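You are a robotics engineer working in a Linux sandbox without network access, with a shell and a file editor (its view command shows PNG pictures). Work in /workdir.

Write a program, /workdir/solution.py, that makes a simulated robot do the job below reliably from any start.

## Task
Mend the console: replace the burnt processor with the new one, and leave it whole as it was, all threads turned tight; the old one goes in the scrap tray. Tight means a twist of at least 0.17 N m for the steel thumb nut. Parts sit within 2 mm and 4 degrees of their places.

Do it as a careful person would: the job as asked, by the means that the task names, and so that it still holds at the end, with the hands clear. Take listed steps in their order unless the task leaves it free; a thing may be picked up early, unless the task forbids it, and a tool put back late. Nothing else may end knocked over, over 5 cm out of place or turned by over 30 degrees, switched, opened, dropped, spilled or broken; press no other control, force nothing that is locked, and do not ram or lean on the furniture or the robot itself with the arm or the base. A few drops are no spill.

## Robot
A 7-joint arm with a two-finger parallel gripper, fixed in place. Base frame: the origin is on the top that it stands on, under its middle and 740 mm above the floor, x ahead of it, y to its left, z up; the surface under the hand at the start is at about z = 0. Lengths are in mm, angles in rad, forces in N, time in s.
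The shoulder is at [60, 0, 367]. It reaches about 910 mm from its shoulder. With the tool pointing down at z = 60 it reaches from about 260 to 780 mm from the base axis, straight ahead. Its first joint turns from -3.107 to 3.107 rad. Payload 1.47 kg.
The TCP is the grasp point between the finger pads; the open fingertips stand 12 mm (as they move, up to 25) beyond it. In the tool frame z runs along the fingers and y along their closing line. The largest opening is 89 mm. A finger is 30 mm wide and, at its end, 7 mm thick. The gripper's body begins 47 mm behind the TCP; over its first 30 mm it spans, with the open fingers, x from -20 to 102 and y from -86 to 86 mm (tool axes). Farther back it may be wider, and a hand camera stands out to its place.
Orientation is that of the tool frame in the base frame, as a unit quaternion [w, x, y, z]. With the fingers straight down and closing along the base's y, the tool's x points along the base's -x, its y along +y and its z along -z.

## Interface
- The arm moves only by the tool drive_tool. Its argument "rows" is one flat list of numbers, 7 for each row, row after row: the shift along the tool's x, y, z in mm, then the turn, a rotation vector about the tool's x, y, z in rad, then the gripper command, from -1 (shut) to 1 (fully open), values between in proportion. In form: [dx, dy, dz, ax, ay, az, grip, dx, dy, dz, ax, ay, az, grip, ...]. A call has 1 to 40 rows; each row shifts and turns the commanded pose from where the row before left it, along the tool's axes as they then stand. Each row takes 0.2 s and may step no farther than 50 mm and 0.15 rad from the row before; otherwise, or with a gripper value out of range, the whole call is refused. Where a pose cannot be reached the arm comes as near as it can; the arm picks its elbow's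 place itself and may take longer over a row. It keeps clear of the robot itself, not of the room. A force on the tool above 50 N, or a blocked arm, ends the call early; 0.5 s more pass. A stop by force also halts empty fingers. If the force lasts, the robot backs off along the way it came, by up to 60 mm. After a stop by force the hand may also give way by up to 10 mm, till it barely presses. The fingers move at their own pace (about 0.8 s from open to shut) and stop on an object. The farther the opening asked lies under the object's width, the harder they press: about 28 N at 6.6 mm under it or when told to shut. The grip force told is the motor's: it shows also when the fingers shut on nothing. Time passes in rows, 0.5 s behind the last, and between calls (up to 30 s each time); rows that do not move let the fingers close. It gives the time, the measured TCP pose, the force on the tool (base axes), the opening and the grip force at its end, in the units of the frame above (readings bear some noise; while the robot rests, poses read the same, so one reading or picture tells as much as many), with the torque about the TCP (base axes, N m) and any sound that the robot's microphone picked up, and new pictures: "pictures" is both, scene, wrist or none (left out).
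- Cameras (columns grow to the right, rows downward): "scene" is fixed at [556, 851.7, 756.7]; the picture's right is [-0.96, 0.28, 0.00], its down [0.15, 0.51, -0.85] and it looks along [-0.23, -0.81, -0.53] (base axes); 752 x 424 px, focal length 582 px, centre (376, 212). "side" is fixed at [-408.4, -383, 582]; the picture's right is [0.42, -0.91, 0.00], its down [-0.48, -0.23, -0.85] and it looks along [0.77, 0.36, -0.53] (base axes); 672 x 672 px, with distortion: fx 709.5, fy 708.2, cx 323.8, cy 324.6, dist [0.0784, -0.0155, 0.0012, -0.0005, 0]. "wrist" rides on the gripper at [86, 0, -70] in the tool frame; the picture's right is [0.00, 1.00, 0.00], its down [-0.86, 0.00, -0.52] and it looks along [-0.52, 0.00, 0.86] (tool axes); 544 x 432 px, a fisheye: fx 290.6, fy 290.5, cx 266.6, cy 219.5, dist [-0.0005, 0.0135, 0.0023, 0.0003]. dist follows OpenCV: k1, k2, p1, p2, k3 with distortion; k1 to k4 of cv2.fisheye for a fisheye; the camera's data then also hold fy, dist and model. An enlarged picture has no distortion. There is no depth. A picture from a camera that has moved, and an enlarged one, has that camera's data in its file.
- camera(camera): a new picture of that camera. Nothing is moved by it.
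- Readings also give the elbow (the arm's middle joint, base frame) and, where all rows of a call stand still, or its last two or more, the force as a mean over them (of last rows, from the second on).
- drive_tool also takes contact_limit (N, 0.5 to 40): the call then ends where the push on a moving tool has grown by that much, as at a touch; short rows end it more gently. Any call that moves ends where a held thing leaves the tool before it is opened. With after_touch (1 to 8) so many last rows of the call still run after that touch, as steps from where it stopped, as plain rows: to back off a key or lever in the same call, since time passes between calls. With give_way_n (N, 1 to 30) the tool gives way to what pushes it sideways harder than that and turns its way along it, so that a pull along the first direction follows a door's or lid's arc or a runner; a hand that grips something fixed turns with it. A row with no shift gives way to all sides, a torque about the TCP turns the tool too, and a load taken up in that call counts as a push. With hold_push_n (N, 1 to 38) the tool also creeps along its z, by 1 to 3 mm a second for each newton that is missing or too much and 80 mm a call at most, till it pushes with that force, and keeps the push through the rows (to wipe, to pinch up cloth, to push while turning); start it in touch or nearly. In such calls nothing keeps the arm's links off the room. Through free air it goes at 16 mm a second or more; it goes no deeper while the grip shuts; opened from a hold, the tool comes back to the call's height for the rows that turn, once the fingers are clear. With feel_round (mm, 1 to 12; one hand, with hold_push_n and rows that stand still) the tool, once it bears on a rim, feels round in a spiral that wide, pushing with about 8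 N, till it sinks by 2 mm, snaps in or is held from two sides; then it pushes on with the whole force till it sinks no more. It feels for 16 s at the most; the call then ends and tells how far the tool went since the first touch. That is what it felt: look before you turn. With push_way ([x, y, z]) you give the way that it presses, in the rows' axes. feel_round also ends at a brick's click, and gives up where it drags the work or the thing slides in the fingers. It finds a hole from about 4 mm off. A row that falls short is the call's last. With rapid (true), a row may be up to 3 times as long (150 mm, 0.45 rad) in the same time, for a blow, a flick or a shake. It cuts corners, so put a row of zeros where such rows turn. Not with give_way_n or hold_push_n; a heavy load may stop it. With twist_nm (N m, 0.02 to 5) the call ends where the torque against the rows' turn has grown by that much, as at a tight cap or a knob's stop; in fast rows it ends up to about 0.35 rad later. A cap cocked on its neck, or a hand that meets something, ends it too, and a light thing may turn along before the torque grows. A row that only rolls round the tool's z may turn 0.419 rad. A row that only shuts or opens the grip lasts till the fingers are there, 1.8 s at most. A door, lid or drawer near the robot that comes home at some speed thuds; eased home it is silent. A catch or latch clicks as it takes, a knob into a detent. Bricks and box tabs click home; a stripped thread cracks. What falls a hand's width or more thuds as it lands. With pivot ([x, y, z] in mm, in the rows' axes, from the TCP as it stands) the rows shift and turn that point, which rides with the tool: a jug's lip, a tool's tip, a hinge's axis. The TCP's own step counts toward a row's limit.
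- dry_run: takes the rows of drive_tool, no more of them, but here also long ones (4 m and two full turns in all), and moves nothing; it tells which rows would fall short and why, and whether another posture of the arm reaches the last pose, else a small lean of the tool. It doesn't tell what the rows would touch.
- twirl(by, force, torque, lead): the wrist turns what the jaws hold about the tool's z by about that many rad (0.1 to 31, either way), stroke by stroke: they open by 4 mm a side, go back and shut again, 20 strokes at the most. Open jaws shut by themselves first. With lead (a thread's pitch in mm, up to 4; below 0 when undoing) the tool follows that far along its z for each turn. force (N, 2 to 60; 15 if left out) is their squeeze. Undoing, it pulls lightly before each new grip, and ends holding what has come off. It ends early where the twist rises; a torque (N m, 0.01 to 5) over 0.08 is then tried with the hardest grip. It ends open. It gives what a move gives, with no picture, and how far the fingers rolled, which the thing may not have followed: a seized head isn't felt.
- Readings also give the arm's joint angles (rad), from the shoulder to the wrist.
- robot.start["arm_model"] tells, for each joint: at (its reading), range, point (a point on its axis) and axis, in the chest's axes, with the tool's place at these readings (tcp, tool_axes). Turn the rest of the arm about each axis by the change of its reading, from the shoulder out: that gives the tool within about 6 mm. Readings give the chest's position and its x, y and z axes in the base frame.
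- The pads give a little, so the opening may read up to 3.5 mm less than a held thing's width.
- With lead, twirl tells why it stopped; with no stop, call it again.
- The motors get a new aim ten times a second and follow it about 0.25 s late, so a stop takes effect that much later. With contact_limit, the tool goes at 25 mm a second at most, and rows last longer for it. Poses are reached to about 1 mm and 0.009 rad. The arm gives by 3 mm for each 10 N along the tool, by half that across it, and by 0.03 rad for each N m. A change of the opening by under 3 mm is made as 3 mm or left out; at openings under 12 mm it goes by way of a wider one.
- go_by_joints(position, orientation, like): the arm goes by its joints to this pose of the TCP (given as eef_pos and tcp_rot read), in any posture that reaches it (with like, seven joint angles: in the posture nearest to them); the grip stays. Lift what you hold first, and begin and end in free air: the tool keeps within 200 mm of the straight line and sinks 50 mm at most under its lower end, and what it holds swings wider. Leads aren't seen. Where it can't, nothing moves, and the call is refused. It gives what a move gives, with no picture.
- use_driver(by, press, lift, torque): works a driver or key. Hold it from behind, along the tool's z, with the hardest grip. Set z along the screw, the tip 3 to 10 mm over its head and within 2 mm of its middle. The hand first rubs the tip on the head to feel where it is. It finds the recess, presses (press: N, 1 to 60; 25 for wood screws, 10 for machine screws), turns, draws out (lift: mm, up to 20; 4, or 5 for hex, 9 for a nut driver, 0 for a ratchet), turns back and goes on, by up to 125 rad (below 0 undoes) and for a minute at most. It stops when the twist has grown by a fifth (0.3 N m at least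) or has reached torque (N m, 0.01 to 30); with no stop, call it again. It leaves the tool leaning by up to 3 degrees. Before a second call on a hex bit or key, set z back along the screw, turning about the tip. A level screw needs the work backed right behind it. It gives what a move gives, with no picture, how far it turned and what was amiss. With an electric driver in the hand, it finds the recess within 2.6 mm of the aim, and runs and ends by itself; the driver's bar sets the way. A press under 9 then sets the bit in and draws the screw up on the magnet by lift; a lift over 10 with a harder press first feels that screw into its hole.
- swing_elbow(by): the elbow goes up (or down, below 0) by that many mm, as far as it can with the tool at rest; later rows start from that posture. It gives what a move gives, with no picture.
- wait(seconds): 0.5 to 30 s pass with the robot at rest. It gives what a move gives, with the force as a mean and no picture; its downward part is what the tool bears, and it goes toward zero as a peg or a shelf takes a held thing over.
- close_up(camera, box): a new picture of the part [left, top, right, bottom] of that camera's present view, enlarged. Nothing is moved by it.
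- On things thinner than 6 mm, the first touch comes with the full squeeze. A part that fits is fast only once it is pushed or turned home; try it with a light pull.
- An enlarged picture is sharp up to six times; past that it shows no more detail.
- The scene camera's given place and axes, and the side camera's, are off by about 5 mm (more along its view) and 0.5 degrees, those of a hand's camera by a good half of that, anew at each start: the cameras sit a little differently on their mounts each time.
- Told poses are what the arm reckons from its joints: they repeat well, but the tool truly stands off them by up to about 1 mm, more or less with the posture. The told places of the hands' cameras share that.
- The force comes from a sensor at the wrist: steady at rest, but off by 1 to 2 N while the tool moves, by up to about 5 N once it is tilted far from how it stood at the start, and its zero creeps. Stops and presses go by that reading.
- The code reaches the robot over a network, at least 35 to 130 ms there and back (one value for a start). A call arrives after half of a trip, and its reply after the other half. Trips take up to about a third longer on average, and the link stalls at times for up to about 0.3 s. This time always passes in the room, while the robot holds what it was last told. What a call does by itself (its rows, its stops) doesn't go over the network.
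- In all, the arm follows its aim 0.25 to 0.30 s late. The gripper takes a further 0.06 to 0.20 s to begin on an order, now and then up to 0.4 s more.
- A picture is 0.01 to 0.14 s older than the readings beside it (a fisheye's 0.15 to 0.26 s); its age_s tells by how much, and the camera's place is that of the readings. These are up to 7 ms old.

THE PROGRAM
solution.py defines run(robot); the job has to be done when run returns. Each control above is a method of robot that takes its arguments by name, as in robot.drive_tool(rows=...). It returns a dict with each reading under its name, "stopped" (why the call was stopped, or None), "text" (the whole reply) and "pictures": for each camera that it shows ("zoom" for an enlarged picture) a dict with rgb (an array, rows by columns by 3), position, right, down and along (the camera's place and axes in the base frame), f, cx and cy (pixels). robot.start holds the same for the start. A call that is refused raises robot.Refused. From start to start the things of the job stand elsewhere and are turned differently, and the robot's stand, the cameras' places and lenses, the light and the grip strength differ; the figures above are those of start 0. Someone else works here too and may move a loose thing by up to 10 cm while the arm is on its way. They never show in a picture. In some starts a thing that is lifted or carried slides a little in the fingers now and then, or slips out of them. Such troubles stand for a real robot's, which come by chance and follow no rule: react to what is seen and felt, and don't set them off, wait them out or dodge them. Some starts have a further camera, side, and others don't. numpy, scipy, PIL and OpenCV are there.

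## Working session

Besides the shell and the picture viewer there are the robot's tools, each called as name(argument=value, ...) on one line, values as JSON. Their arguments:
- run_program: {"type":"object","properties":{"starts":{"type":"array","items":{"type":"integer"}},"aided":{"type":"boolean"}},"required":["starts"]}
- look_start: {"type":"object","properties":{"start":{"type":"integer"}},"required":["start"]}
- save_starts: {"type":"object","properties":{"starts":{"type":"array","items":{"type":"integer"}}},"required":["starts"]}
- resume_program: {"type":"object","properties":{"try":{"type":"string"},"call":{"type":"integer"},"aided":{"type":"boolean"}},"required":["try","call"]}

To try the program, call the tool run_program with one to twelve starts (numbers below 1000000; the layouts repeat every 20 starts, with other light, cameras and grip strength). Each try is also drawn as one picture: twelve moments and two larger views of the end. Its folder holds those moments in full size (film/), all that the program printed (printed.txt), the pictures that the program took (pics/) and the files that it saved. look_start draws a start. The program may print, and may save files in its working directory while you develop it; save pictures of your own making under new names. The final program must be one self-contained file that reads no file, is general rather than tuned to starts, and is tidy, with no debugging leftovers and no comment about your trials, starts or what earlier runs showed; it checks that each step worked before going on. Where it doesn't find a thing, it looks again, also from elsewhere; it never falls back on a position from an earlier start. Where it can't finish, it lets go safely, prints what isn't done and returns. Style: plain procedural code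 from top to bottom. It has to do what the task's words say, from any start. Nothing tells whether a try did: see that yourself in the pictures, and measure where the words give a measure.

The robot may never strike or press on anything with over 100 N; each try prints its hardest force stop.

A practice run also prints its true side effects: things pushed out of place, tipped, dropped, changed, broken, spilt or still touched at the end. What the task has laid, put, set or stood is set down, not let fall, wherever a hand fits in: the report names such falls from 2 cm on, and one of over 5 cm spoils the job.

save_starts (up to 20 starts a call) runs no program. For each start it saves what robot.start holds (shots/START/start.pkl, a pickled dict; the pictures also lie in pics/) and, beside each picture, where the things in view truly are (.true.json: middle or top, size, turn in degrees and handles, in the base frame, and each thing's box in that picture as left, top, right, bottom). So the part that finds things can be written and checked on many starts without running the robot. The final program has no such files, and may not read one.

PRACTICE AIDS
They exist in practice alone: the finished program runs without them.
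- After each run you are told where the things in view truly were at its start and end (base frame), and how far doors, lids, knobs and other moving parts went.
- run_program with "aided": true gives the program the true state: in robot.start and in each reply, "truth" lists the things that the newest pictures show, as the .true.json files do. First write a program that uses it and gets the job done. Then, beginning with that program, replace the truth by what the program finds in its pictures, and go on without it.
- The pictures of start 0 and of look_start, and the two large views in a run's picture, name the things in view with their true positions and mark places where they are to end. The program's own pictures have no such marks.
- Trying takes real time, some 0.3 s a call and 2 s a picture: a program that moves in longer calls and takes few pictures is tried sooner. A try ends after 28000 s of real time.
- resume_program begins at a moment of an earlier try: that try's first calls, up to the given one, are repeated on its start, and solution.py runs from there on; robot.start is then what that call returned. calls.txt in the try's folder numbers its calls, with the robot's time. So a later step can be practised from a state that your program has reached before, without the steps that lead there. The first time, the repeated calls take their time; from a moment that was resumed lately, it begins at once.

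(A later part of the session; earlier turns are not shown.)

View /tmp/m.png

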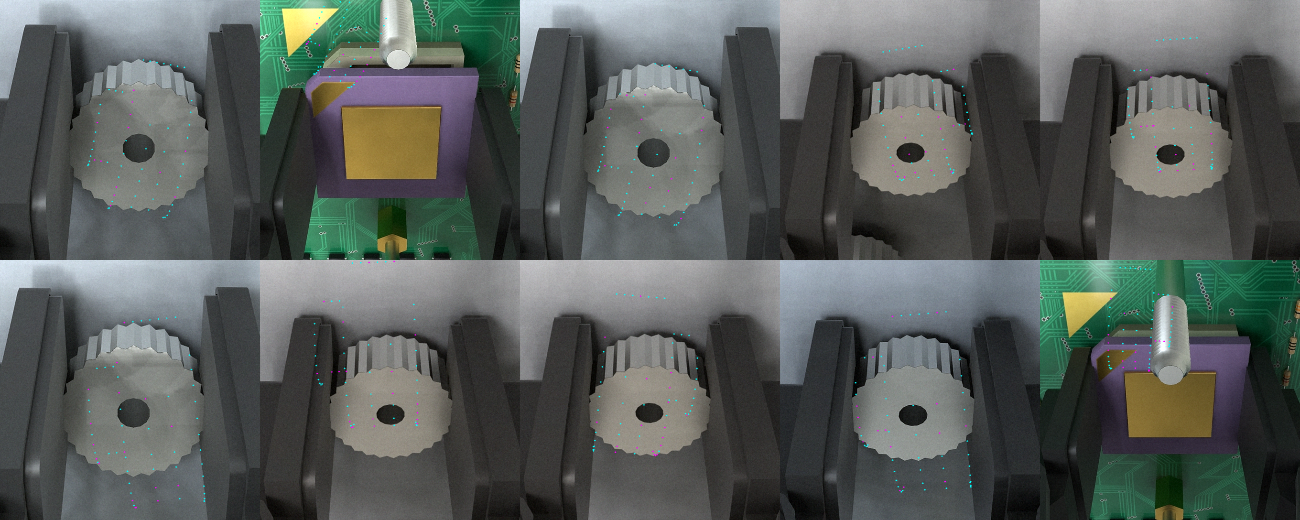

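```bash
cd /workdir && ls && diff -r src src_v10 | head -300; cmp solution.py final_v10.py && echo same
```

```text
att.py
ba.py
build.py
cal.pkl
cpu.py
dbg.py
dev.py
dims.json
dims.py
e1.py
e10.py
e11.py
e2.py
e3.py
e4.py
e5.py
e9.py
ed.py
final_v10.py
flips.py
inh.py
lib0.py
mont.py
moves.py
old_board.py
pics
plan_test.py
runs
shots
slides.py
solution.py
src
src_v1
src_v10
src_v2
src_v3
src_v4
src_v5
src_v6
src_v7
src_v8
src_v9
start0
steps.py
t1.py
t121.py
t1b.py
t2.py
t28.py
t28b.py
t3.py
t4.py
t5.py
t_fp.py
t_rim.py
t_up.py
tab.py
tcal.py
tfix.py
tip_test.py
v1.py
v2.py
vis0.py
x_break.py
x_drop.py
x_elbow.py
x_end.py
x_ik.py
x_m.py
x_short.py
x_slip.py
x_st.py
x_t.py
x_tip.py
x_tq.py
x_tw.py
diff -r src/a_head.py src_v10/a_head.py
20c20
< TIPPING_LEANS, TOPPLING_LEAN = (1.05, -0.45), 0.45
---
> TIPPING_LEANS = (1.05, -0.45)
diff -r src/d_shapes.py src_v10/d_shapes.py
19,22c19,20
< def make_shape(edges, boxes, colours, period, keyed=False, proof=0.72):
<     """colours are pairs of a colour and spots that have it; period is the least turn that leaves its outline alike;
<     proof is the share of its edges that a picture has to confirm.
<     """
---
> def make_shape(edges, boxes, colours, period, keyed=False):
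>     """colours are pairs of a colour and spots that have it; period is the least turn that leaves its outline alike."""
25c23
<                 radius=np.hypot(edges[:, 0], edges[:, 1]).max(), proof=proof,
---
>                 radius=np.hypot(edges[:, 0], edges[:, 1]).max(),
46c44
<     return dict(make_shape(edges, boxes, [("green", board)], 2 * np.pi, proof=0.6), bulk=bulk)
---
>     return dict(make_shape(edges, boxes, [("green", board)], 2 * np.pi), bulk=bulk)
80,94c78
<     return make_shape(edges, boxes, [("grey", ring(0, 0, 7.5, 13)[:, :3])], 0)
< 
< 
< def rim_nut_shape():
<     """A nut that stands on its rim, as it shows from above. Its hub is toward +x."""
<     def arc(x, radius, side, count):
<         return [(x, radius * np.sin(a), 12.2 + radius * np.cos(a), side, 0, 0, 0) for a in np.linspace(-1, 1, count)]
< 
<     edges = [arc(-4.35, 12.2, -1, 14), arc(4.35, 12.2, 1, 14), arc(8.6, 6.4, 1, 10)]
<     for side in (1, -1):
<         edges += [line((4.35 * side, 12.4 * side), (-4.35 * side, 12.4 * side), 12.2, gap=1.2),
<                   line((8.6, 6.4 * side), (4.35, 6.4 * side), 12.2, gap=1.4)]
<         edges += [line((4, side * y), (-4, side * y), 12.2 + np.sqrt(12.2 ** 2 - y * y), gap=4) for y in (1, 4, 7)]
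<     boxes = [[-4, 4, -8, 8, 4, 20.5], [-4, 4, -4, 4, 1, 23]]
<     return make_shape(edges, boxes, [("grey", ring(0, 0, 3, 22, count=8)[:, :3])], 2 * np.pi, proof=0.6)
---
>     return dict(make_shape(edges, boxes, [("grey", ring(0, 0, 7.5, 13)[:, :3])], 0), upturned=upturned)
132,135c116,117
< UPRIGHT_NUT = dict(nut_shape(False), lies="upright", grips=[(0, 26.2, NUT_WIDTH)], slack=5.5)
< UPTURNED_NUT = dict(nut_shape(True), lies="upturned", grips=[(0, 26.2, NUT_WIDTH)], slack=5.5)
< NUT_ON_RIM = dict(rim_nut_shape(), lies="on its rim", grips=[(x, 31, NUT_WIDTH) for x in (0, 9, -9)], slack=3.5)
< NUT = dict(UPRIGHT_NUT, entry=13.0, half=(22, 32))
---
> UPRIGHT_NUT, UPTURNED_NUT = nut_shape(False), nut_shape(True)
> NUT = dict(UPRIGHT_NUT, grips=[(0, 26.2, NUT_WIDTH)], slack=5.5, entry=13.0, half=(22, 32))
diff -r src/f_look.py src_v10/f_look.py
44,45c44,45
<     """Whether a small, round or square thing, whose edges alone could deceive, shows its colour at T."""
<     if shape["period"] >= np.pi and shape["radius"] > 20:
---
>     """Whether a round or square thing, whose edges alone could deceive, shows its colour at T."""
>     if shape["period"] >= np.pi:
88c88
<         T = best_fit(view, shape, guesses, spread, covers, shape["proof"])
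---
>         T = best_fit(view, shape, guesses, spread, covers, 0.6 if name == "console" else 0.72)
92,96d91
< def is_twin(name, T):
<     """Whether what is seen at T is only the other nut."""
<     return name in NUTS and any(np.linalg.norm((place_of(other) - T)[:3, 3]) < 15 for other in set(NUTS) - {name})
< 
< 
107d101
<     fits = [(T, share) for T, share in fits if not is_twin(name, T)]
110c104
<     return best_fit(view, shape, likeliest, TILTED, covers, shape["proof"])
---
>     return best_fit(view, shape, likeliest, TILTED, covers, 0.72)
114,123c108,112
<     """The shape that a nut within reach of the guess shows: upright, upturned or on its rim."""
<     def share(shape, sought):
<         guesses = [guess, *scan(view, sought, guess, reach, turns_of(sought), 2)]
<         return max(fit_pose(view, shape, T, LYING, covers_for(name))[1] for T in guesses)
< 
<     upright = share(UPRIGHT_NUT, UPRIGHT_NUT)
<     for shape, sought in ((UPTURNED_NUT, UPRIGHT_NUT), (NUT_ON_RIM, NUT_ON_RIM)):
<         if share(shape, sought) > max(upright, shape["proof"]):
<             return shape
<     return UPRIGHT_NUT
---
>     """The shape, upright or upturned, that a nut within reach of the guess shows."""
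>     guesses = [guess, *scan(view, UPRIGHT_NUT, guess, reach, [0], 2)]
>     upright, upturned = (max(fit_pose(view, shape, T, LYING, covers_for(name))[1] for T in guesses)
>                          for shape in (UPRIGHT_NUT, UPTURNED_NUT))
>     return UPTURNED_NUT if upturned > max(upright, 0.72) else UPRIGHT_NUT
235,236c224,226
<     shapes = (UPRIGHT_NUT, NUT_ON_RIM) if name in NUTS else (THINGS[name],)
<     for shape, level in product(shapes, (0,) if name in ("console", "tray") else (3, 18)):
---
>     shape = THINGS[name]
>     twins = [place_of(other) for other in set(NUTS) - {name} - STATE["seated"] if name in NUTS]
>     for level in (0,) if name in ("console", "tray") else (3, 18):
241c231
<             if T is not None and not is_twin(name, T):
---
>             if T is not None and all(distance(T, twin) > 15 for twin in twins):
diff -r src/g_handle.py src_v10/g_handle.py
86c86
<     for (x, hold, width), turn in product(grips, np.arange(0, 2 * np.pi - 0.01, min(shape["period"], np.pi) or np.pi / 6)):
---
>     for (x, hold, width), turn in product(grips, np.arange(0, 2 * np.pi - 0.01, shape["period"] or np.pi / 6)):
348,351c348
<     """Sets down a nut that is held upside down or on its rim where there is room, and turns it the right way up.
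< 
<     One on its rim needs only to be let go leaning toward its hub.
<     """
---
>     """Sets down a nut that is held upside down where there is room, and turns it the right way up."""
356,358c353
<     leaning = motion(turn=[0, TOPPLING_LEAN * (THINGS[name]["lies"] == "on its rim"), 0])
<     if set_down(robot, T @ pose([0, 0, 0], yaw_of(place_of(name)) - heading_of(STATE["tool"])) @ leaning):
<         STATE["places"][name] = T
---
>     if set_down(robot, T @ pose([0, 0, 0], yaw_of(place_of(name)) - heading_of(STATE["tool"]))):
360c355
<         if THINGS[name]["lies"] == "upturned" and distance(lying, T) < 20:
---
>         if distance(lying, T) < 10:
diff -r src/h_job.py src_v10/h_job.py
94c94
<             if name in NUTS and THINGS[name]["lies"] != "upright":
---
>             if name in NUTS and THINGS[name]["upturned"]:
same
```

```bash
cd /workdir && cat src/a_head.py src/b_camera.py src/c_edges.py src/d_shapes.py
```

```text
"""Replaces the console's burnt processor.

Things are found by fitting their edges to the hand camera's pictures. Each is looked at again right before it is
taken, and measured in the fingers before it is set down. Lengths are in mm, angles in rad, poses 4 x 4 matrices.
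"""
from contextlib import suppress
from itertools import permutations, product

import cv2
import numpy as np
from scipy.spatial.transform import Rotation

SHOULDER = np.array([60.0, 0.0, 367.0])
FULL_OPENING = 88.7
STUD_X, STUD_TOP, NUT_WIDTH = 56.0, 83.0, 24.5
PITCH, THREAD, STROKE = 0.8, 5.3, 2.8
BEARING_TORQUE, LEAST_TORQUE, TIGHTENING_TORQUE, UNDOING_TORQUE = 0.1, 0.2, 0.28, 0.6
LOW_CARRY, TRAVEL_HEIGHT, OVERVIEW_HEIGHT, CLEAR_HEIGHT = 48.0, 140.0, 310.0, 380.0
GAP = 14.0
TIPPING_LEANS, TOPPLING_LEAN = (1.05, -0.45), 0.45
WEAKEST_EDGE = 2.5
LYING, TILTED = (5, 5, 8, 0.01, 0.01, 0.05), (5, 5, 10, 0.15, 0.15, 0.1)
MAP_HALF, MAP_STEP = 360.0, 3.0

# hue and its range in degrees, least and most saturation
COLOURS = {"blue": (217, 18, 0.3, 1), "green": (145, 30, 0.2, 1), "red": (3, 14, 0.45, 1),
           "purple": (295, 35, 0.1, 0.6), "brown": (22, 28, 0.18, 0.8),
           "grey": (0, 180, 0, 0.25)}

STATE = {}


class Stuck(Exception):
    """The job cannot go on."""

# ---------------------------------------------------------------- poses and cameras

def wrap(angle, period=2 * np.pi):
    return (angle + period / 2) % period - period / 2


def pose(xyz, yaw=0.0):
    """A level pose as a 4 x 4 matrix."""
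    T = np.eye(4)
    T[:3, :3] = Rotation.from_rotvec([0, 0, yaw]).as_matrix()
    T[:3, 3] = xyz
    return T


def raised(T, by):
    return pose([0, 0, by]) @ T


def motion(shift=(0, 0, 0), turn=(0, 0, 0)):
    T = np.eye(4)
    T[:3, :3] = Rotation.from_rotvec(turn).as_matrix()
    T[:3, 3] = shift
    return T


def yaw_of(T):
    return np.arctan2(T[1, 0], T[0, 0])


def tilt_of(T):
    return np.arccos(np.clip(T[2, 2], -1, 1))


def distance(A, B):
    """How far apart two poses lie, seen from above."""
    return np.linalg.norm(A[:2, 3] - B[:2, 3])


def apply(T, points):
    return np.asarray(points, float) @ T[:3, :3].T + T[:3, 3]


def make_view(picture, on_hand):
    """A picture with its told camera pose, balanced so that its greyish parts are a middle grey.

    An enlarged picture may show too little grey, so it takes its colour cast from the last whole one.
    """
    rgb = picture["rgb"].astype(np.float32)
    enlarged = on_hand and picture.get("model") != "fisheye"
    few, grey = rgb[::4, ::4].reshape(-1, 3), 140 * (STATE["cast"] if enlarged else np.ones(3))
    for likeness in (0.75,) if enlarged else (0.55, 0.75):
        greyish = few[((few / grey).min(1) > likeness * (few / grey).max(1)) & (few.max(1) > 70)]
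        grey = np.median(greyish, 0) if len(greyish) > 0.03 * len(few) else grey
    if on_hand and not enlarged:
        STATE["cast"] = grey / grey.mean()
    rgb *= 140 / (grey.mean() * STATE["cast"] if on_hand else grey)
    T = np.eye(4)
    axes = np.column_stack([picture["right"], picture["down"], picture["along"]])
    T[:3, :3] = Rotation.from_matrix(axes).as_matrix()
    T[:3, 3] = picture["position"]
    return dict(picture, rgb=rgb, told=T, on_hand=on_hand, hand=[])


def camera_pose(view):
    return view["told"] @ STATE["mount_error"] if view["on_hand"] else view["told"]


def project(view, points):
    """Pixels of points of the base frame; points behind the camera land far outside."""
    local = apply(np.linalg.inv(camera_pose(view)), points)
    depth = np.maximum(local[..., 2], 1e-3)
    x, y = local[..., 0] / depth, local[..., 1] / depth
    r2 = x * x + y * y
    k = view.get("dist")
    if view.get("model") == "fisheye":
        r = np.sqrt(r2) + 1e-9
        t = np.arctan(r)
        scale = t * (1 + k[0] * t ** 2 + k[1] * t ** 4 + k[2] * t ** 6 + k[3] * t ** 8) / r
        x, y = x * scale, y * scale
    elif k is not None:
        r2 = np.minimum(r2, 1.5)
        scale = 1 + k[0] * r2 + k[1] * r2 ** 2 + k[4] * r2 ** 3
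        x, y = (x * scale + 2 * k[2] * x * y + k[3] * (r2 + 2 * x * x),
                y * scale + k[2] * (r2 + 2 * y * y) + 2 * k[3] * x * y)
    pixels = np.stack([view["f"] * x + view["cx"], view.get("fy", view["f"]) * y + view["cy"]], -1)
    pixels[local[..., 2] < 1] = -1e4
    return np.clip(pixels, -1e4, 1e4)


def grid_points(frame, half, step, z):
    """Points of a grid at the height z of a frame: columns along its x, rows along its y."""
    x, y = np.meshgrid(np.arange(-half[0], half[0] + step / 2, step), np.arange(-half[1], half[1] + step / 2, step))
    return apply(frame, np.stack([x, y, np.full(x.shape, z)], -1))


def sample(image, pixels):
    pixels = pixels.astype(np.float32)
    return cv2.remap(image, pixels[..., 0], pixels[..., 1], cv2.INTER_LINEAR, borderMode=cv2.BORDER_REPLICATE)


def inside(view, pixels):
    height, width = view["rgb"].shape[:2]
    return (pixels[..., 0] > 2) & (pixels[..., 0] < width - 3) & (pixels[..., 1] > 2) & (pixels[..., 1] < height - 3)


def behind(view, points, bodies):
    """Which points the camera sees only through a box of the bodies, each a pair of boxes and their pose."""
    covered = np.zeros(len(points), bool)
    for boxes, T in bodies:
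        back = np.linalg.inv(T)
        start = apply(back, points)[:, None]
        ray = apply(back, camera_pose(view)[:3, 3]) - start + 1e-9
        ray /= np.linalg.norm(ray, axis=2, keepdims=True)
        a, b = (boxes[:, 0::2] - start) / ray, (boxes[:, 1::2] - start) / ray
        covered |= (np.maximum(a, b).min(2) > np.maximum(np.minimum(a, b).max(2), 0) + 0.6).any(1)
    return covered


def top_view(view, frame, half, step, z):
    """The picture as seen from straight above on the level z, and where the hand leaves it clear."""
    points = grid_points(frame, half, step, z)
    pixels = project(view, points)
    few = cv2.resize(points, (100, 100))
    hidden = behind(view, few.reshape(-1, 3), view["hand"]).reshape(100, 100).astype(np.float32)
    return sample(view["rgb"], pixels), inside(view, pixels) & (cv2.resize(hidden, points.shape[1::-1]) < 0.1)


def has_colour(rgb, colour):
    hue, spread, least, most = COLOURS[colour]
    hsv = cv2.cvtColor(cv2.GaussianBlur(rgb, (0, 0), 0.8) / 255, cv2.COLOR_RGB2HSV)
    return (np.abs(wrap(hsv[..., 0] - hue, 360)) <= spread) & (hsv[..., 1] >= least) & (hsv[..., 1] <= most)
# ---------------------------------------------------------------- matching shapes to pictures

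def line(start, end, z, contrast=0, wall=0, gap=2.5):
    """Points along a level edge, the inside to its left: x, y, z, outward normal, contrast and wall rule.

    contrast is 1 where the inside is the brighter side, -1 where it is the darker one, else 0.
    wall is 1 for an edge that counts only while its wall faces the camera, -1 only while it doesn't, else 0.
    """
    start, way = np.array(start, float), np.subtract(end, start)
    length = np.hypot(*way)
    count = max(1, int(length / gap))
    xy = start + np.outer((np.arange(count) + 1) / (count + 1), way)
    return np.hstack([xy, np.tile([z, way[1] / length, -way[0] / length, contrast, wall], (count, 1))])


def outline(corners, z, contrast=0, wall=0, gap=2.5):
    return np.vstack([line(a, b, z, contrast, wall, gap) for a, b in zip(corners, [*corners[1:], corners[0]])])


def silhouette(corners, bottom, top, contrast=0, gap=2.5):
    return np.vstack([outline(corners, top, contrast, -1, gap), outline(corners, bottom, contrast, 1, gap)])


def rectangle(x, y, half_x, half_y):
    return [(x + half_x, y - half_y), (x + half_x, y + half_y), (x - half_x, y + half_y), (x - half_x, y - half_y)]


def ring(x, y, radius, z, contrast=0, wall=0, count=16, first=0.5):
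    angle = (np.arange(count) + first) * 2 * np.pi / count
    c, s, one = np.cos(angle), np.sin(angle), np.ones(count)
    return np.column_stack([x + radius * c, y + radius * s, z * one, c, s, contrast * one, wall * one])


def edges_in_sight(view, shape, T, covers=()):
    """The indices of the shape's edge points that the view shows when the shape stands at T."""
    edges = shape["edges"]
    eye = apply(np.linalg.inv(T), camera_pose(view)[:3, 3])
    facing = np.sum((eye[:2] - edges[:, :2]) * edges[:, 3:5], 1)
    points = apply(T, edges[:, :3])
    seen = (edges[:, 6] * facing >= 0) & inside(view, project(view, points))
    return np.flatnonzero(seen & ~behind(view, points, [(shape["boxes"], T), *view["hand"], *covers]))


def gradients(rgb, blur):
    soft = cv2.GaussianBlur(rgb, (0, 0), blur)
    return cv2.Sobel(soft, -1, 1, 0) / 8, cv2.Sobel(soft, -1, 0, 1) / 8


def match_edges(view, shape, T, reach, covers=()):
    """Looks across each edge point in sight, up to reach mm, for the picture's edge."""
    if "slopes" not in view:
        view["slopes"] = gradients(view["rgb"], 0.8)
    index = edges_in_sight(view, shape, T, covers)
    edges = shape["edges"][index]
    normal = np.column_stack([edges[:, 3:5], np.zeros(len(edges))])
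    at = project(view, apply(T, edges[:, :3]))
    along = project(view, apply(T, edges[:, :3] + 0.1 * np.cross([0, 0, 1], normal))) - at
    along /= np.linalg.norm(along, axis=1, keepdims=True) + 1e-12
    across = along[:, ::-1] * [1, -1]
    outward = np.sum((project(view, apply(T, edges[:, :3] + 0.1 * normal)) - at) * across, 1) / 0.1
    across *= np.sign(outward)[:, None]
    match = dict(view=view, index=index, across=across, pixel=at, found=np.zeros(len(index), bool),
                 per_mm=np.abs(outward) + 1e-6)
    if len(index) == 0:
        return match
    span = np.maximum(reach * match["per_mm"], 1.5)[:, None]
    steps = np.arange(-np.ceil(span.max()) - 1, np.ceil(span.max()) + 1.1, 0.5)
    pixels = at[:, None] + steps[None, :, None] * across[:, None]
    gx, gy = (sum(sample(g, pixels + k * along[:, None]) for k in (-1, 0, 1)) / 3 for g in view["slopes"])
    rise = gx * across[:, None, :1] + gy * across[:, None, 1:]
    slant = gx * along[:, None, :1] + gy * along[:, None, 1:]
    strength = np.linalg.norm(rise, axis=2)
    left, middle, right = strength[:, :-2], strength[:, 1:-1], strength[:, 2:]
    fits = (strength > 1.7 * np.linalg.norm(slant, axis=2)) & (rise.sum(2) * edges[:, 5:6] <= 0)
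    peak = (middle >= left) & (middle > right) & (middle > WEAKEST_EDGE) & fits[:, 1:-1] & (np.abs(steps[1:-1]) <= span)
    merit = peak * middle / (middle + 12) * np.exp(-(steps[1:-1] / span) ** 2)
    row, best = np.arange(len(index)), merit.argmax(1)
    a, b, c = left[row, best], middle[row, best], right[row, best]
    offset = steps[best + 1] + 0.25 * (c - a) / np.maximum(2 * b - a - c, 1e-6)
    match["found"] = merit[row, best] > 0
    match["pixel"] = at + (offset * match["found"])[:, None] * across
    return match


def edge_gaps(match, shape, T):
    """How many pixels each found edge lies off the shape at T."""
    found = match["found"]
    at = project(match["view"], apply(T, shape["edges"][match["index"][found], :3]))
    return np.sum((at - match["pixel"][found]) * match["across"][found], 1)


def robust_fit(gaps, x, spread, tolerance):
    """Gauss-Newton on gaps(x), with outliers weighed down and x held near 0 by its spread."""
    x, spread = np.array(x, float), np.array(spread, float)
    for _ in range(4):
        r = gaps(x)
        if len(r) == 0:
            break
        slopes = np.stack([(gaps(x + step) - r) / 1e-3 for step in 1e-3 * np.diag(spread)], 1)
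        scale = max(tolerance, np.median(np.abs(r)))
        weight = 1 / (1 + (r / (2 * scale)) ** 2) ** 2 / (3 * scale) ** 2
        x -= spread * np.linalg.solve(slopes.T @ (slopes * weight[:, None]) + np.eye(len(x)),
                                      slopes.T @ (weight * r) + x / spread)
    return x


def agreement(view, shape, T, covers=()):
    """The share of the shape's edges in sight that the picture confirms; 0 if too few are in sight."""
    match = match_edges(view, shape, T, 0.7, covers)
    close = np.abs(edge_gaps(match, shape, T)) < np.maximum(0.5 * match["per_mm"][match["found"]], 0.9)
    return close.sum() / max(len(match["index"]), 0.25 * len(shape["edges"]))


def fit_pose(view, shape, guess, spread, covers=(), reaches=(4, 2.5, 1.5, 0.8)):
    """The shape's pose near the guess, free by the spread along and about its own axes, and its agreement.

    Blur and bevels make a thing look a little larger or smaller, so its size is left slightly free as well.
    """
    def sized(x):
        return guess @ motion(x[:3], x[3:6]) @ np.diag([1 + x[6], 1 + x[6], 1, 1])

    x = np.zeros(7)
    for reach in reaches:
        match = match_edges(view, shape, sized(x), reach, covers)
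        x = robust_fit(lambda x: edge_gaps(match, shape, sized(x)), x, (*spread, 0.15 / shape["radius"]), 0.3)
    return guess @ motion(x[:3], x[3:6]), agreement(view, shape, sized(x), covers)


def edge_field(view, frame, half, step, z):
    """The picture's edges as seen from above on the level z: two planes for their line, two for their brighter side."""
    rgb, seen = top_view(view, frame, half, step / 2, z)
    gx, gy = (g[::2, ::2] * 2 / step for g in gradients(rgb, 1.3))
    energy = np.sum(gx * gx + gy * gy, 2) + 25
    planes = [np.sum(gx * gx - gy * gy, 2) / energy, np.sum(2 * gx * gy, 2) / energy,
              gx.sum(2) / np.sqrt(3 * energy), gy.sum(2) / np.sqrt(3 * energy)]
    return [(plane * seen[::2, ::2]).astype(np.float32) for plane in planes]


def shifted_sum(planes, offsets, weights, margin):
    """For each cell inside the margin, the weighted sum of the planes at these offsets from it."""
    size = len(planes[0]) - 2 * margin
    total = np.zeros((size, size), np.float32)
    for (col, row), shares in zip(np.round(offsets).astype(int) + margin, weights):
        for plane, share in zip(planes, shares):
            if share:
                cv2.scaleAdd(plane[row:row + size, col:col + size], float(share), total, total)
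    return total


def scan(view, shape, frame, reach, yaws, count=4):
    """The likeliest poses of the shape in the frame's plane, within reach and turned from it by one of the yaws."""
    step = 1.0 if reach <= 60 else 2.0 if reach <= 350 else 4.0
    edges = shape["edges"][shape["edges"][:, 6] <= 0]
    edges = edges[np.random.default_rng(0).permutation(len(edges))[:110]]
    level = np.round(edges[:, 2] / 3)
    groups = [edges[level == k] for k in np.unique(level) if np.mean(level == k) > 0.08]
    margin = int(shape["radius"] / step + 2)
    reach = step * np.ceil(reach / step)
    half = (reach + margin * step,) * 2
    fields = [edge_field(view, frame, half, step, group[:, 2].mean()) for group in groups]
    hues, leeway = [], np.ones((2 * int(0.08 * shape["radius"] / step) + 1,) * 2, np.uint8)
    for colour, spots in shape["colours"]:
        rgb, seen = top_view(view, frame, half, step, spots[:, 2].mean())
        hues.append(cv2.dilate((has_colour(rgb, colour) & seen).astype(np.float32), leeway))
    scores = []
    for yaw in yaws:
        turn, score = pose([0, 0, 0], yaw)[:2, :2].T, 0
        for group, field in zip(groups, fields):
            (nx, ny), contrast = (group[:, 3:5] @ turn).T, group[:, 5]
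            weights = np.column_stack([nx * nx - ny * ny, 2 * nx * ny, -contrast * nx, -contrast * ny])
            weights /= (1 + 0.5 * np.abs(contrast[:, None])) * sum(map(len, groups))
            score += shifted_sum(field, group[:, :2] @ turn / step, weights, margin)
        for (_, spots), hue in zip(shape["colours"], hues):
            share = shifted_sum([hue], spots[:, :2] @ turn / step, np.full((len(spots), 1), 1 / len(spots)), margin)
            score *= 0.2 + 0.8 * share
        scores.append(score)
    best, turned = np.max(scores, 0), np.argmax(scores, 0)
    poses = []
    for _ in range(count):
        _, top, _, (col, row) = cv2.minMaxLoc(best)
        if top < 0.05:
            break
        poses.append(frame @ pose([col * step - reach, row * step - reach, 0], yaws[turned[row, col]]))
        cv2.circle(best, (col, row), 4, 0, -1)
    return poses
# ---------------------------------------------------------------- the shapes of things
# A shape's origin is under its middle. Its boxes (x, y and z ranges) hide what is behind them, and its bulk (points)
# is what the hand has to keep clear of.

def tip_length(opening):
    """How far the fingertips stand beyond the TCP; they swing on links of 55 mm."""
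    return np.sqrt(55 ** 2 - (opening / 2 - 8.9) ** 2) - 30.0


def hand_boxes(opening):
    """Boxes round the fingers and the gripper's body, in the tool frame."""
    y, z = opening / 2, tip_length(opening)
    right = np.array([[-16, 16, y - 0.5, y + 9, z - 7, z], [-16, 16, y - 0.5, y + 13, z - 40, z - 7],
                      [-17, 17, y - 0.5, y + 24, z - 60, z - 38], [-18, 18, y - 3, 90, -60, z - 54]])
    left = right[:, [0, 1, 3, 2, 4, 5]] * [1, 1, -1, -1, 1, 1]
    return np.vstack([right, left, [[-40, 36, -70, 70, -120, -56]]])


def make_shape(edges, boxes, colours, period, keyed=False, proof=0.72):
    """colours are pairs of a colour and spots that have it; period is the least turn that leaves its outline alike;
    proof is the share of its edges that a picture has to confirm.
    """
    edges = np.vstack(edges)
    return dict(edges=edges, bulk=edges[:, :3], boxes=np.array(boxes, float), period=period, keyed=keyed, levels=(0,),
                radius=np.hypot(edges[:, 0], edges[:, 1]).max(), proof=proof,
                colours=[(colour, np.array(spots, float)) for colour, spots in colours])


def console_shape():
    """The origin is midway between the studs, x runs along them, and the socket's key is at +x, +y."""
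    edges = [outline(rectangle(0, -14, 111.8, 74.85), 24.3, -1, gap=6),
             outline(rectangle(0, -14, 109.9, 72.95), 16.4, 1, gap=6),
             outline(rectangle(54.9, -67.25, 44.8, 14.85), 29, 1, gap=3),
             outline(rectangle(-55, -73.9, 36, 1.1), 28.3, 1, gap=5),
             outline([(31.05, 31.05), (14.9, 31.05), (31.05, 14.9)], 16.4, 1, gap=1.5)]
    boxes = [[-115, 115, 61, 64, 0, 24], [-115, 115, -92, -89, 0, 24], [112, 115, -92, 64, 0, 24],
             [-115, -112, -92, 64, 0, 24], [10, 100, -82, -52, 16, 29], [-96, -14, -79, -69, 16, 28]]
    for side in (1, -1):
        edges += [silhouette(rectangle(side * 87.9, y, 10.35, 3), 16.4, 18.9, -1) for y in range(-20, 37, 14)]
        edges += [ring(side * 102.9, y, 2.45, 17.35, 1, -1, 10) for y in (52, -79.9)]
        edges += [outline(ring(side * STUD_X, 0, 6, 0, count=12, first=0)[::2, :2], 28.6, 1, gap=1.5),
                  ring(side * STUD_X, 0, 1.3, STUD_TOP, count=8)]
        boxes.append([side * STUD_X - 2.6, side * STUD_X + 2.6, -2.6, 2.6, 16, STUD_TOP - 1])
    board = [(x, y, 16.4) for x in (-95, -70, -45, 45, 70, 95) for y in (-44, -28, 48)]
    bulk = np.vstack([*edges, outline(rectangle(0, -14, 115, 78), 24, gap=5)])[:, :3]
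    return dict(make_shape(edges, boxes, [("green", board)], 2 * np.pi, proof=0.6), bulk=bulk)


def fan_shape():
    half = [(40, -9), (66, -9), (66, 9), (40, 9), (25, 25), (-25, 25)]
    corners = half + [(-x, -y) for x, y in half]
    edges = [outline(corners, 15, wall=-1, gap=2), ring(0, 0, 22.75, 15, -1, count=32)]
    edges += [line(corners[i], corners[i + 1], 11.9, wall=1, gap=2) for i in (0, 1, 2, 6, 7, 8)]
    edges += [ring(x, 0, 3, 15, count=12) for x in (STUD_X, -STUD_X)]
    edges += [ring(0, 0, r + 0.8 * side, 14.9, side, count=12) for r in (6.95, 12.45, 17.9) for side in (1, -1)]
    boxes = [[-66, 66, -9, 9, 12, 14.5], [-25, 25, -25, 25, 0, 14.5], [-33, 33, -17, 17, 12, 14.5]]
    quarter = ((30, 5), (28, 13), (21, 20), (38, 4), (46, 4))
    blue = [(i * x, k * y, 15) for x, y in quarter for i in (1, -1) for k in (1, -1)]
    return make_shape(edges, boxes, [("blue", blue)], np.pi)


def sink_shape():
    edges, boxes = [], [[-26, 26, -26, 26, 0, 25.2]]
    for side in (1, -1):
        ear = side * np.array([(26, -8), (64, -8), (64, 8), (26, 8)])
        edges += [ring(side * STUD_X, 0, 6.45, 37, count=24), ring(side * STUD_X, 0, 3.45, 37, -1)]
        edges += [line(ear[i], ear[i + 1], 3.6) for i in range(3)]
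        edges += [line((x + 0.7 * side, -26 * side), (x + 0.7 * side, 26 * side), 25.55, 1, gap=10)
                  for x in np.linspace(-25.5, 25.5, 13)]
        boxes += [[side * STUD_X - 6, side * STUD_X + 6, -6, 6, 0, 36.5], [*sorted(ear[:2, 0]), -7.5, 7.5, 0, 3]]
    return make_shape(edges, boxes, [], np.pi)


def nut_shape(upturned):
    """The knurled rim is over the hub, or under it where the nut lies upside down."""
    low, high = (0, 8.6) if upturned else (4.25, 13)
    edges = [ring(0, 0, 12.17, high, count=48), ring(0, 0, 12.17, low, wall=1, count=48),
             ring(0, 0, 2.72, 13, -1, count=20), *[ring(0, 0, 6.4, 13, wall=1, count=24)] * upturned]
    boxes = [[-8.5, 8.5, -8.5, 8.5, 0, high], [-11.5, 11.5, -3.5, 3.5, low, high], [-3.5, 3.5, -11.5, 11.5, low, high]]
    return make_shape(edges, boxes, [("grey", ring(0, 0, 7.5, 13)[:, :3])], 0)


def rim_nut_shape():
    """A nut that stands on its rim, as it shows from above. Its hub is toward +x."""
    def arc(x, radius, side, count):
        return [(x, radius * np.sin(a), 12.2 + radius * np.cos(a), side, 0, 0, 0) for a in np.linspace(-1, 1, count)]

    edges = [arc(-4.35, 12.2, -1, 14), arc(4.35, 12.2, 1, 14), arc(8.6, 6.4, 1, 10)]
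    for side in (1, -1):
        edges += [line((4.35 * side, 12.4 * side), (-4.35 * side, 12.4 * side), 12.2, gap=1.2),
                  line((8.6, 6.4 * side), (4.35, 6.4 * side), 12.2, gap=1.4)]
        edges += [line((4, side * y), (-4, side * y), 12.2 + np.sqrt(12.2 ** 2 - y * y), gap=4) for y in (1, 4, 7)]
    boxes = [[-4, 4, -8, 8, 4, 20.5], [-4, 4, -4, 4, 1, 23]]
    return make_shape(edges, boxes, [("grey", ring(0, 0, 3, 22, count=8)[:, :3])], 2 * np.pi, proof=0.6)


def processor_shape(body_colour):
    """The cut corner with its gold mark is at +x, +y."""
    corners = [(21.95, -21.95), (21.95, 16), (16, 21.95), (-21.95, 21.95), (-21.95, -21.95)]
    edges = [silhouette(corners, 3.9, 7.8, gap=2),
             outline(rectangle(0, 0, 12.8, 12.8), 9, gap=2),
             outline([(20.5, 8.9), (20.5, 17.3), (17.3, 20.5), (8.9, 20.5)], 8.1, gap=1.2)]
    body = ring(0, 0, 18.5, 8, count=4, first=0)[:, :3]
    return make_shape(edges, [[-21, 21, -21, 21, 4, 7.5]], [(body_colour, body)], np.pi / 2, keyed=True)


def tray_shape():
    edges = [silhouette(rectangle(0, 0, 45.2, 45.2), 0, 21.5, gap=4),
             outline(rectangle(0, 0, 42.2, 42.2), 21.5, -1, gap=4)]
    red = outline(rectangle(0, 0, 36, 36), 15, gap=15)[:, :3]
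    return make_shape(edges, [[-45, 45, -45, 45, 0, 3]], [("red", red)], np.pi / 2)


def stand_shape():
    """The raised plate that the arm stands on, in the base frame."""
    return make_shape([outline(rectangle(6, 47, 142, 175), 100, gap=8)], [[-136, 148, -128, 222, 70, 100]], [], 0)


def whole_shape(console, fan):
    """The console with the fan on it, as it shows from afar."""
    lift = np.array([0, 0, 55, 0, 0, 0, 0])
    edges = [console["edges"][np.abs(console["edges"][:, :2]).max(1) > 60], fan["edges"][:150] + lift]
    colours = console["colours"] + [(colour, spots + lift[:3]) for colour, spots in fan["colours"]]
    covers = [[-26, 26, -26, 26, 16, 69], *[[x - 10, x + 10, -10, 10, 74, STUD_TOP] for x in (STUD_X, -STUD_X)]]
    return make_shape(edges, [*console["boxes"], *covers], colours, 2 * np.pi)


# seat: the place in the console
# grips: the TCP's x and height in a grasp, and the width there, the usual one first; slack: how much higher one holds
# entry: how far over the seat the part first meets its studs or socket; half: the room that it needs on the bench
# levels: the heights at which it may rest (bench, tray floor, foam pad)
UPRIGHT_NUT = dict(nut_shape(False), lies="upright", grips=[(0, 26.2, NUT_WIDTH)], slack=5.5)
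UPTURNED_NUT = dict(nut_shape(True), lies="upturned", grips=[(0, 26.2, NUT_WIDTH)], slack=5.5)
NUT_ON_RIM = dict(rim_nut_shape(), lies="on its rim", grips=[(x, 31, NUT_WIDTH) for x in (0, 9, -9)], slack=3.5)
NUT = dict(UPRIGHT_NUT, entry=13.0, half=(22, 32))
PROCESSOR = dict(seat=pose([0, 0, 20]), grips=[(0, 24.2, 44)], slack=4.5, entry=4.0, half=(36, 42))
THINGS = {"console": console_shape(),
          "tray": tray_shape(),
          "stand": stand_shape(),
          "first nut": dict(NUT, seat=pose([STUD_X, 0, 70])),
          "second nut": dict(NUT, seat=pose([-STUD_X, 0, 70])),
          "fan": dict(fan_shape(), seat=pose([0, 0, 55]), grips=[(0, 24.8, 50), (57, 27.5, 18), (-57, 27.5, 18)],
                      slack=7.0, entry=16.0, half=(70, 46)),
          "heat sink": dict(sink_shape(), seat=pose([0, 0, 29]), grips=[(0, 24, 52), (56, 31, 13), (-56, 31, 13)],
                            slack=12.0, entry=54.0, half=(70, 46)),
          "burnt processor": dict(processor_shape("brown"), levels=(0, 4), **PROCESSOR),
          "new processor": dict(processor_shape("purple"), levels=(0, 10), **PROCESSOR)}
NUTS = ("first nut", "second nut")
WHOLE_CONSOLE = whole_shape(THINGS["console"], THINGS["fan"])
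```

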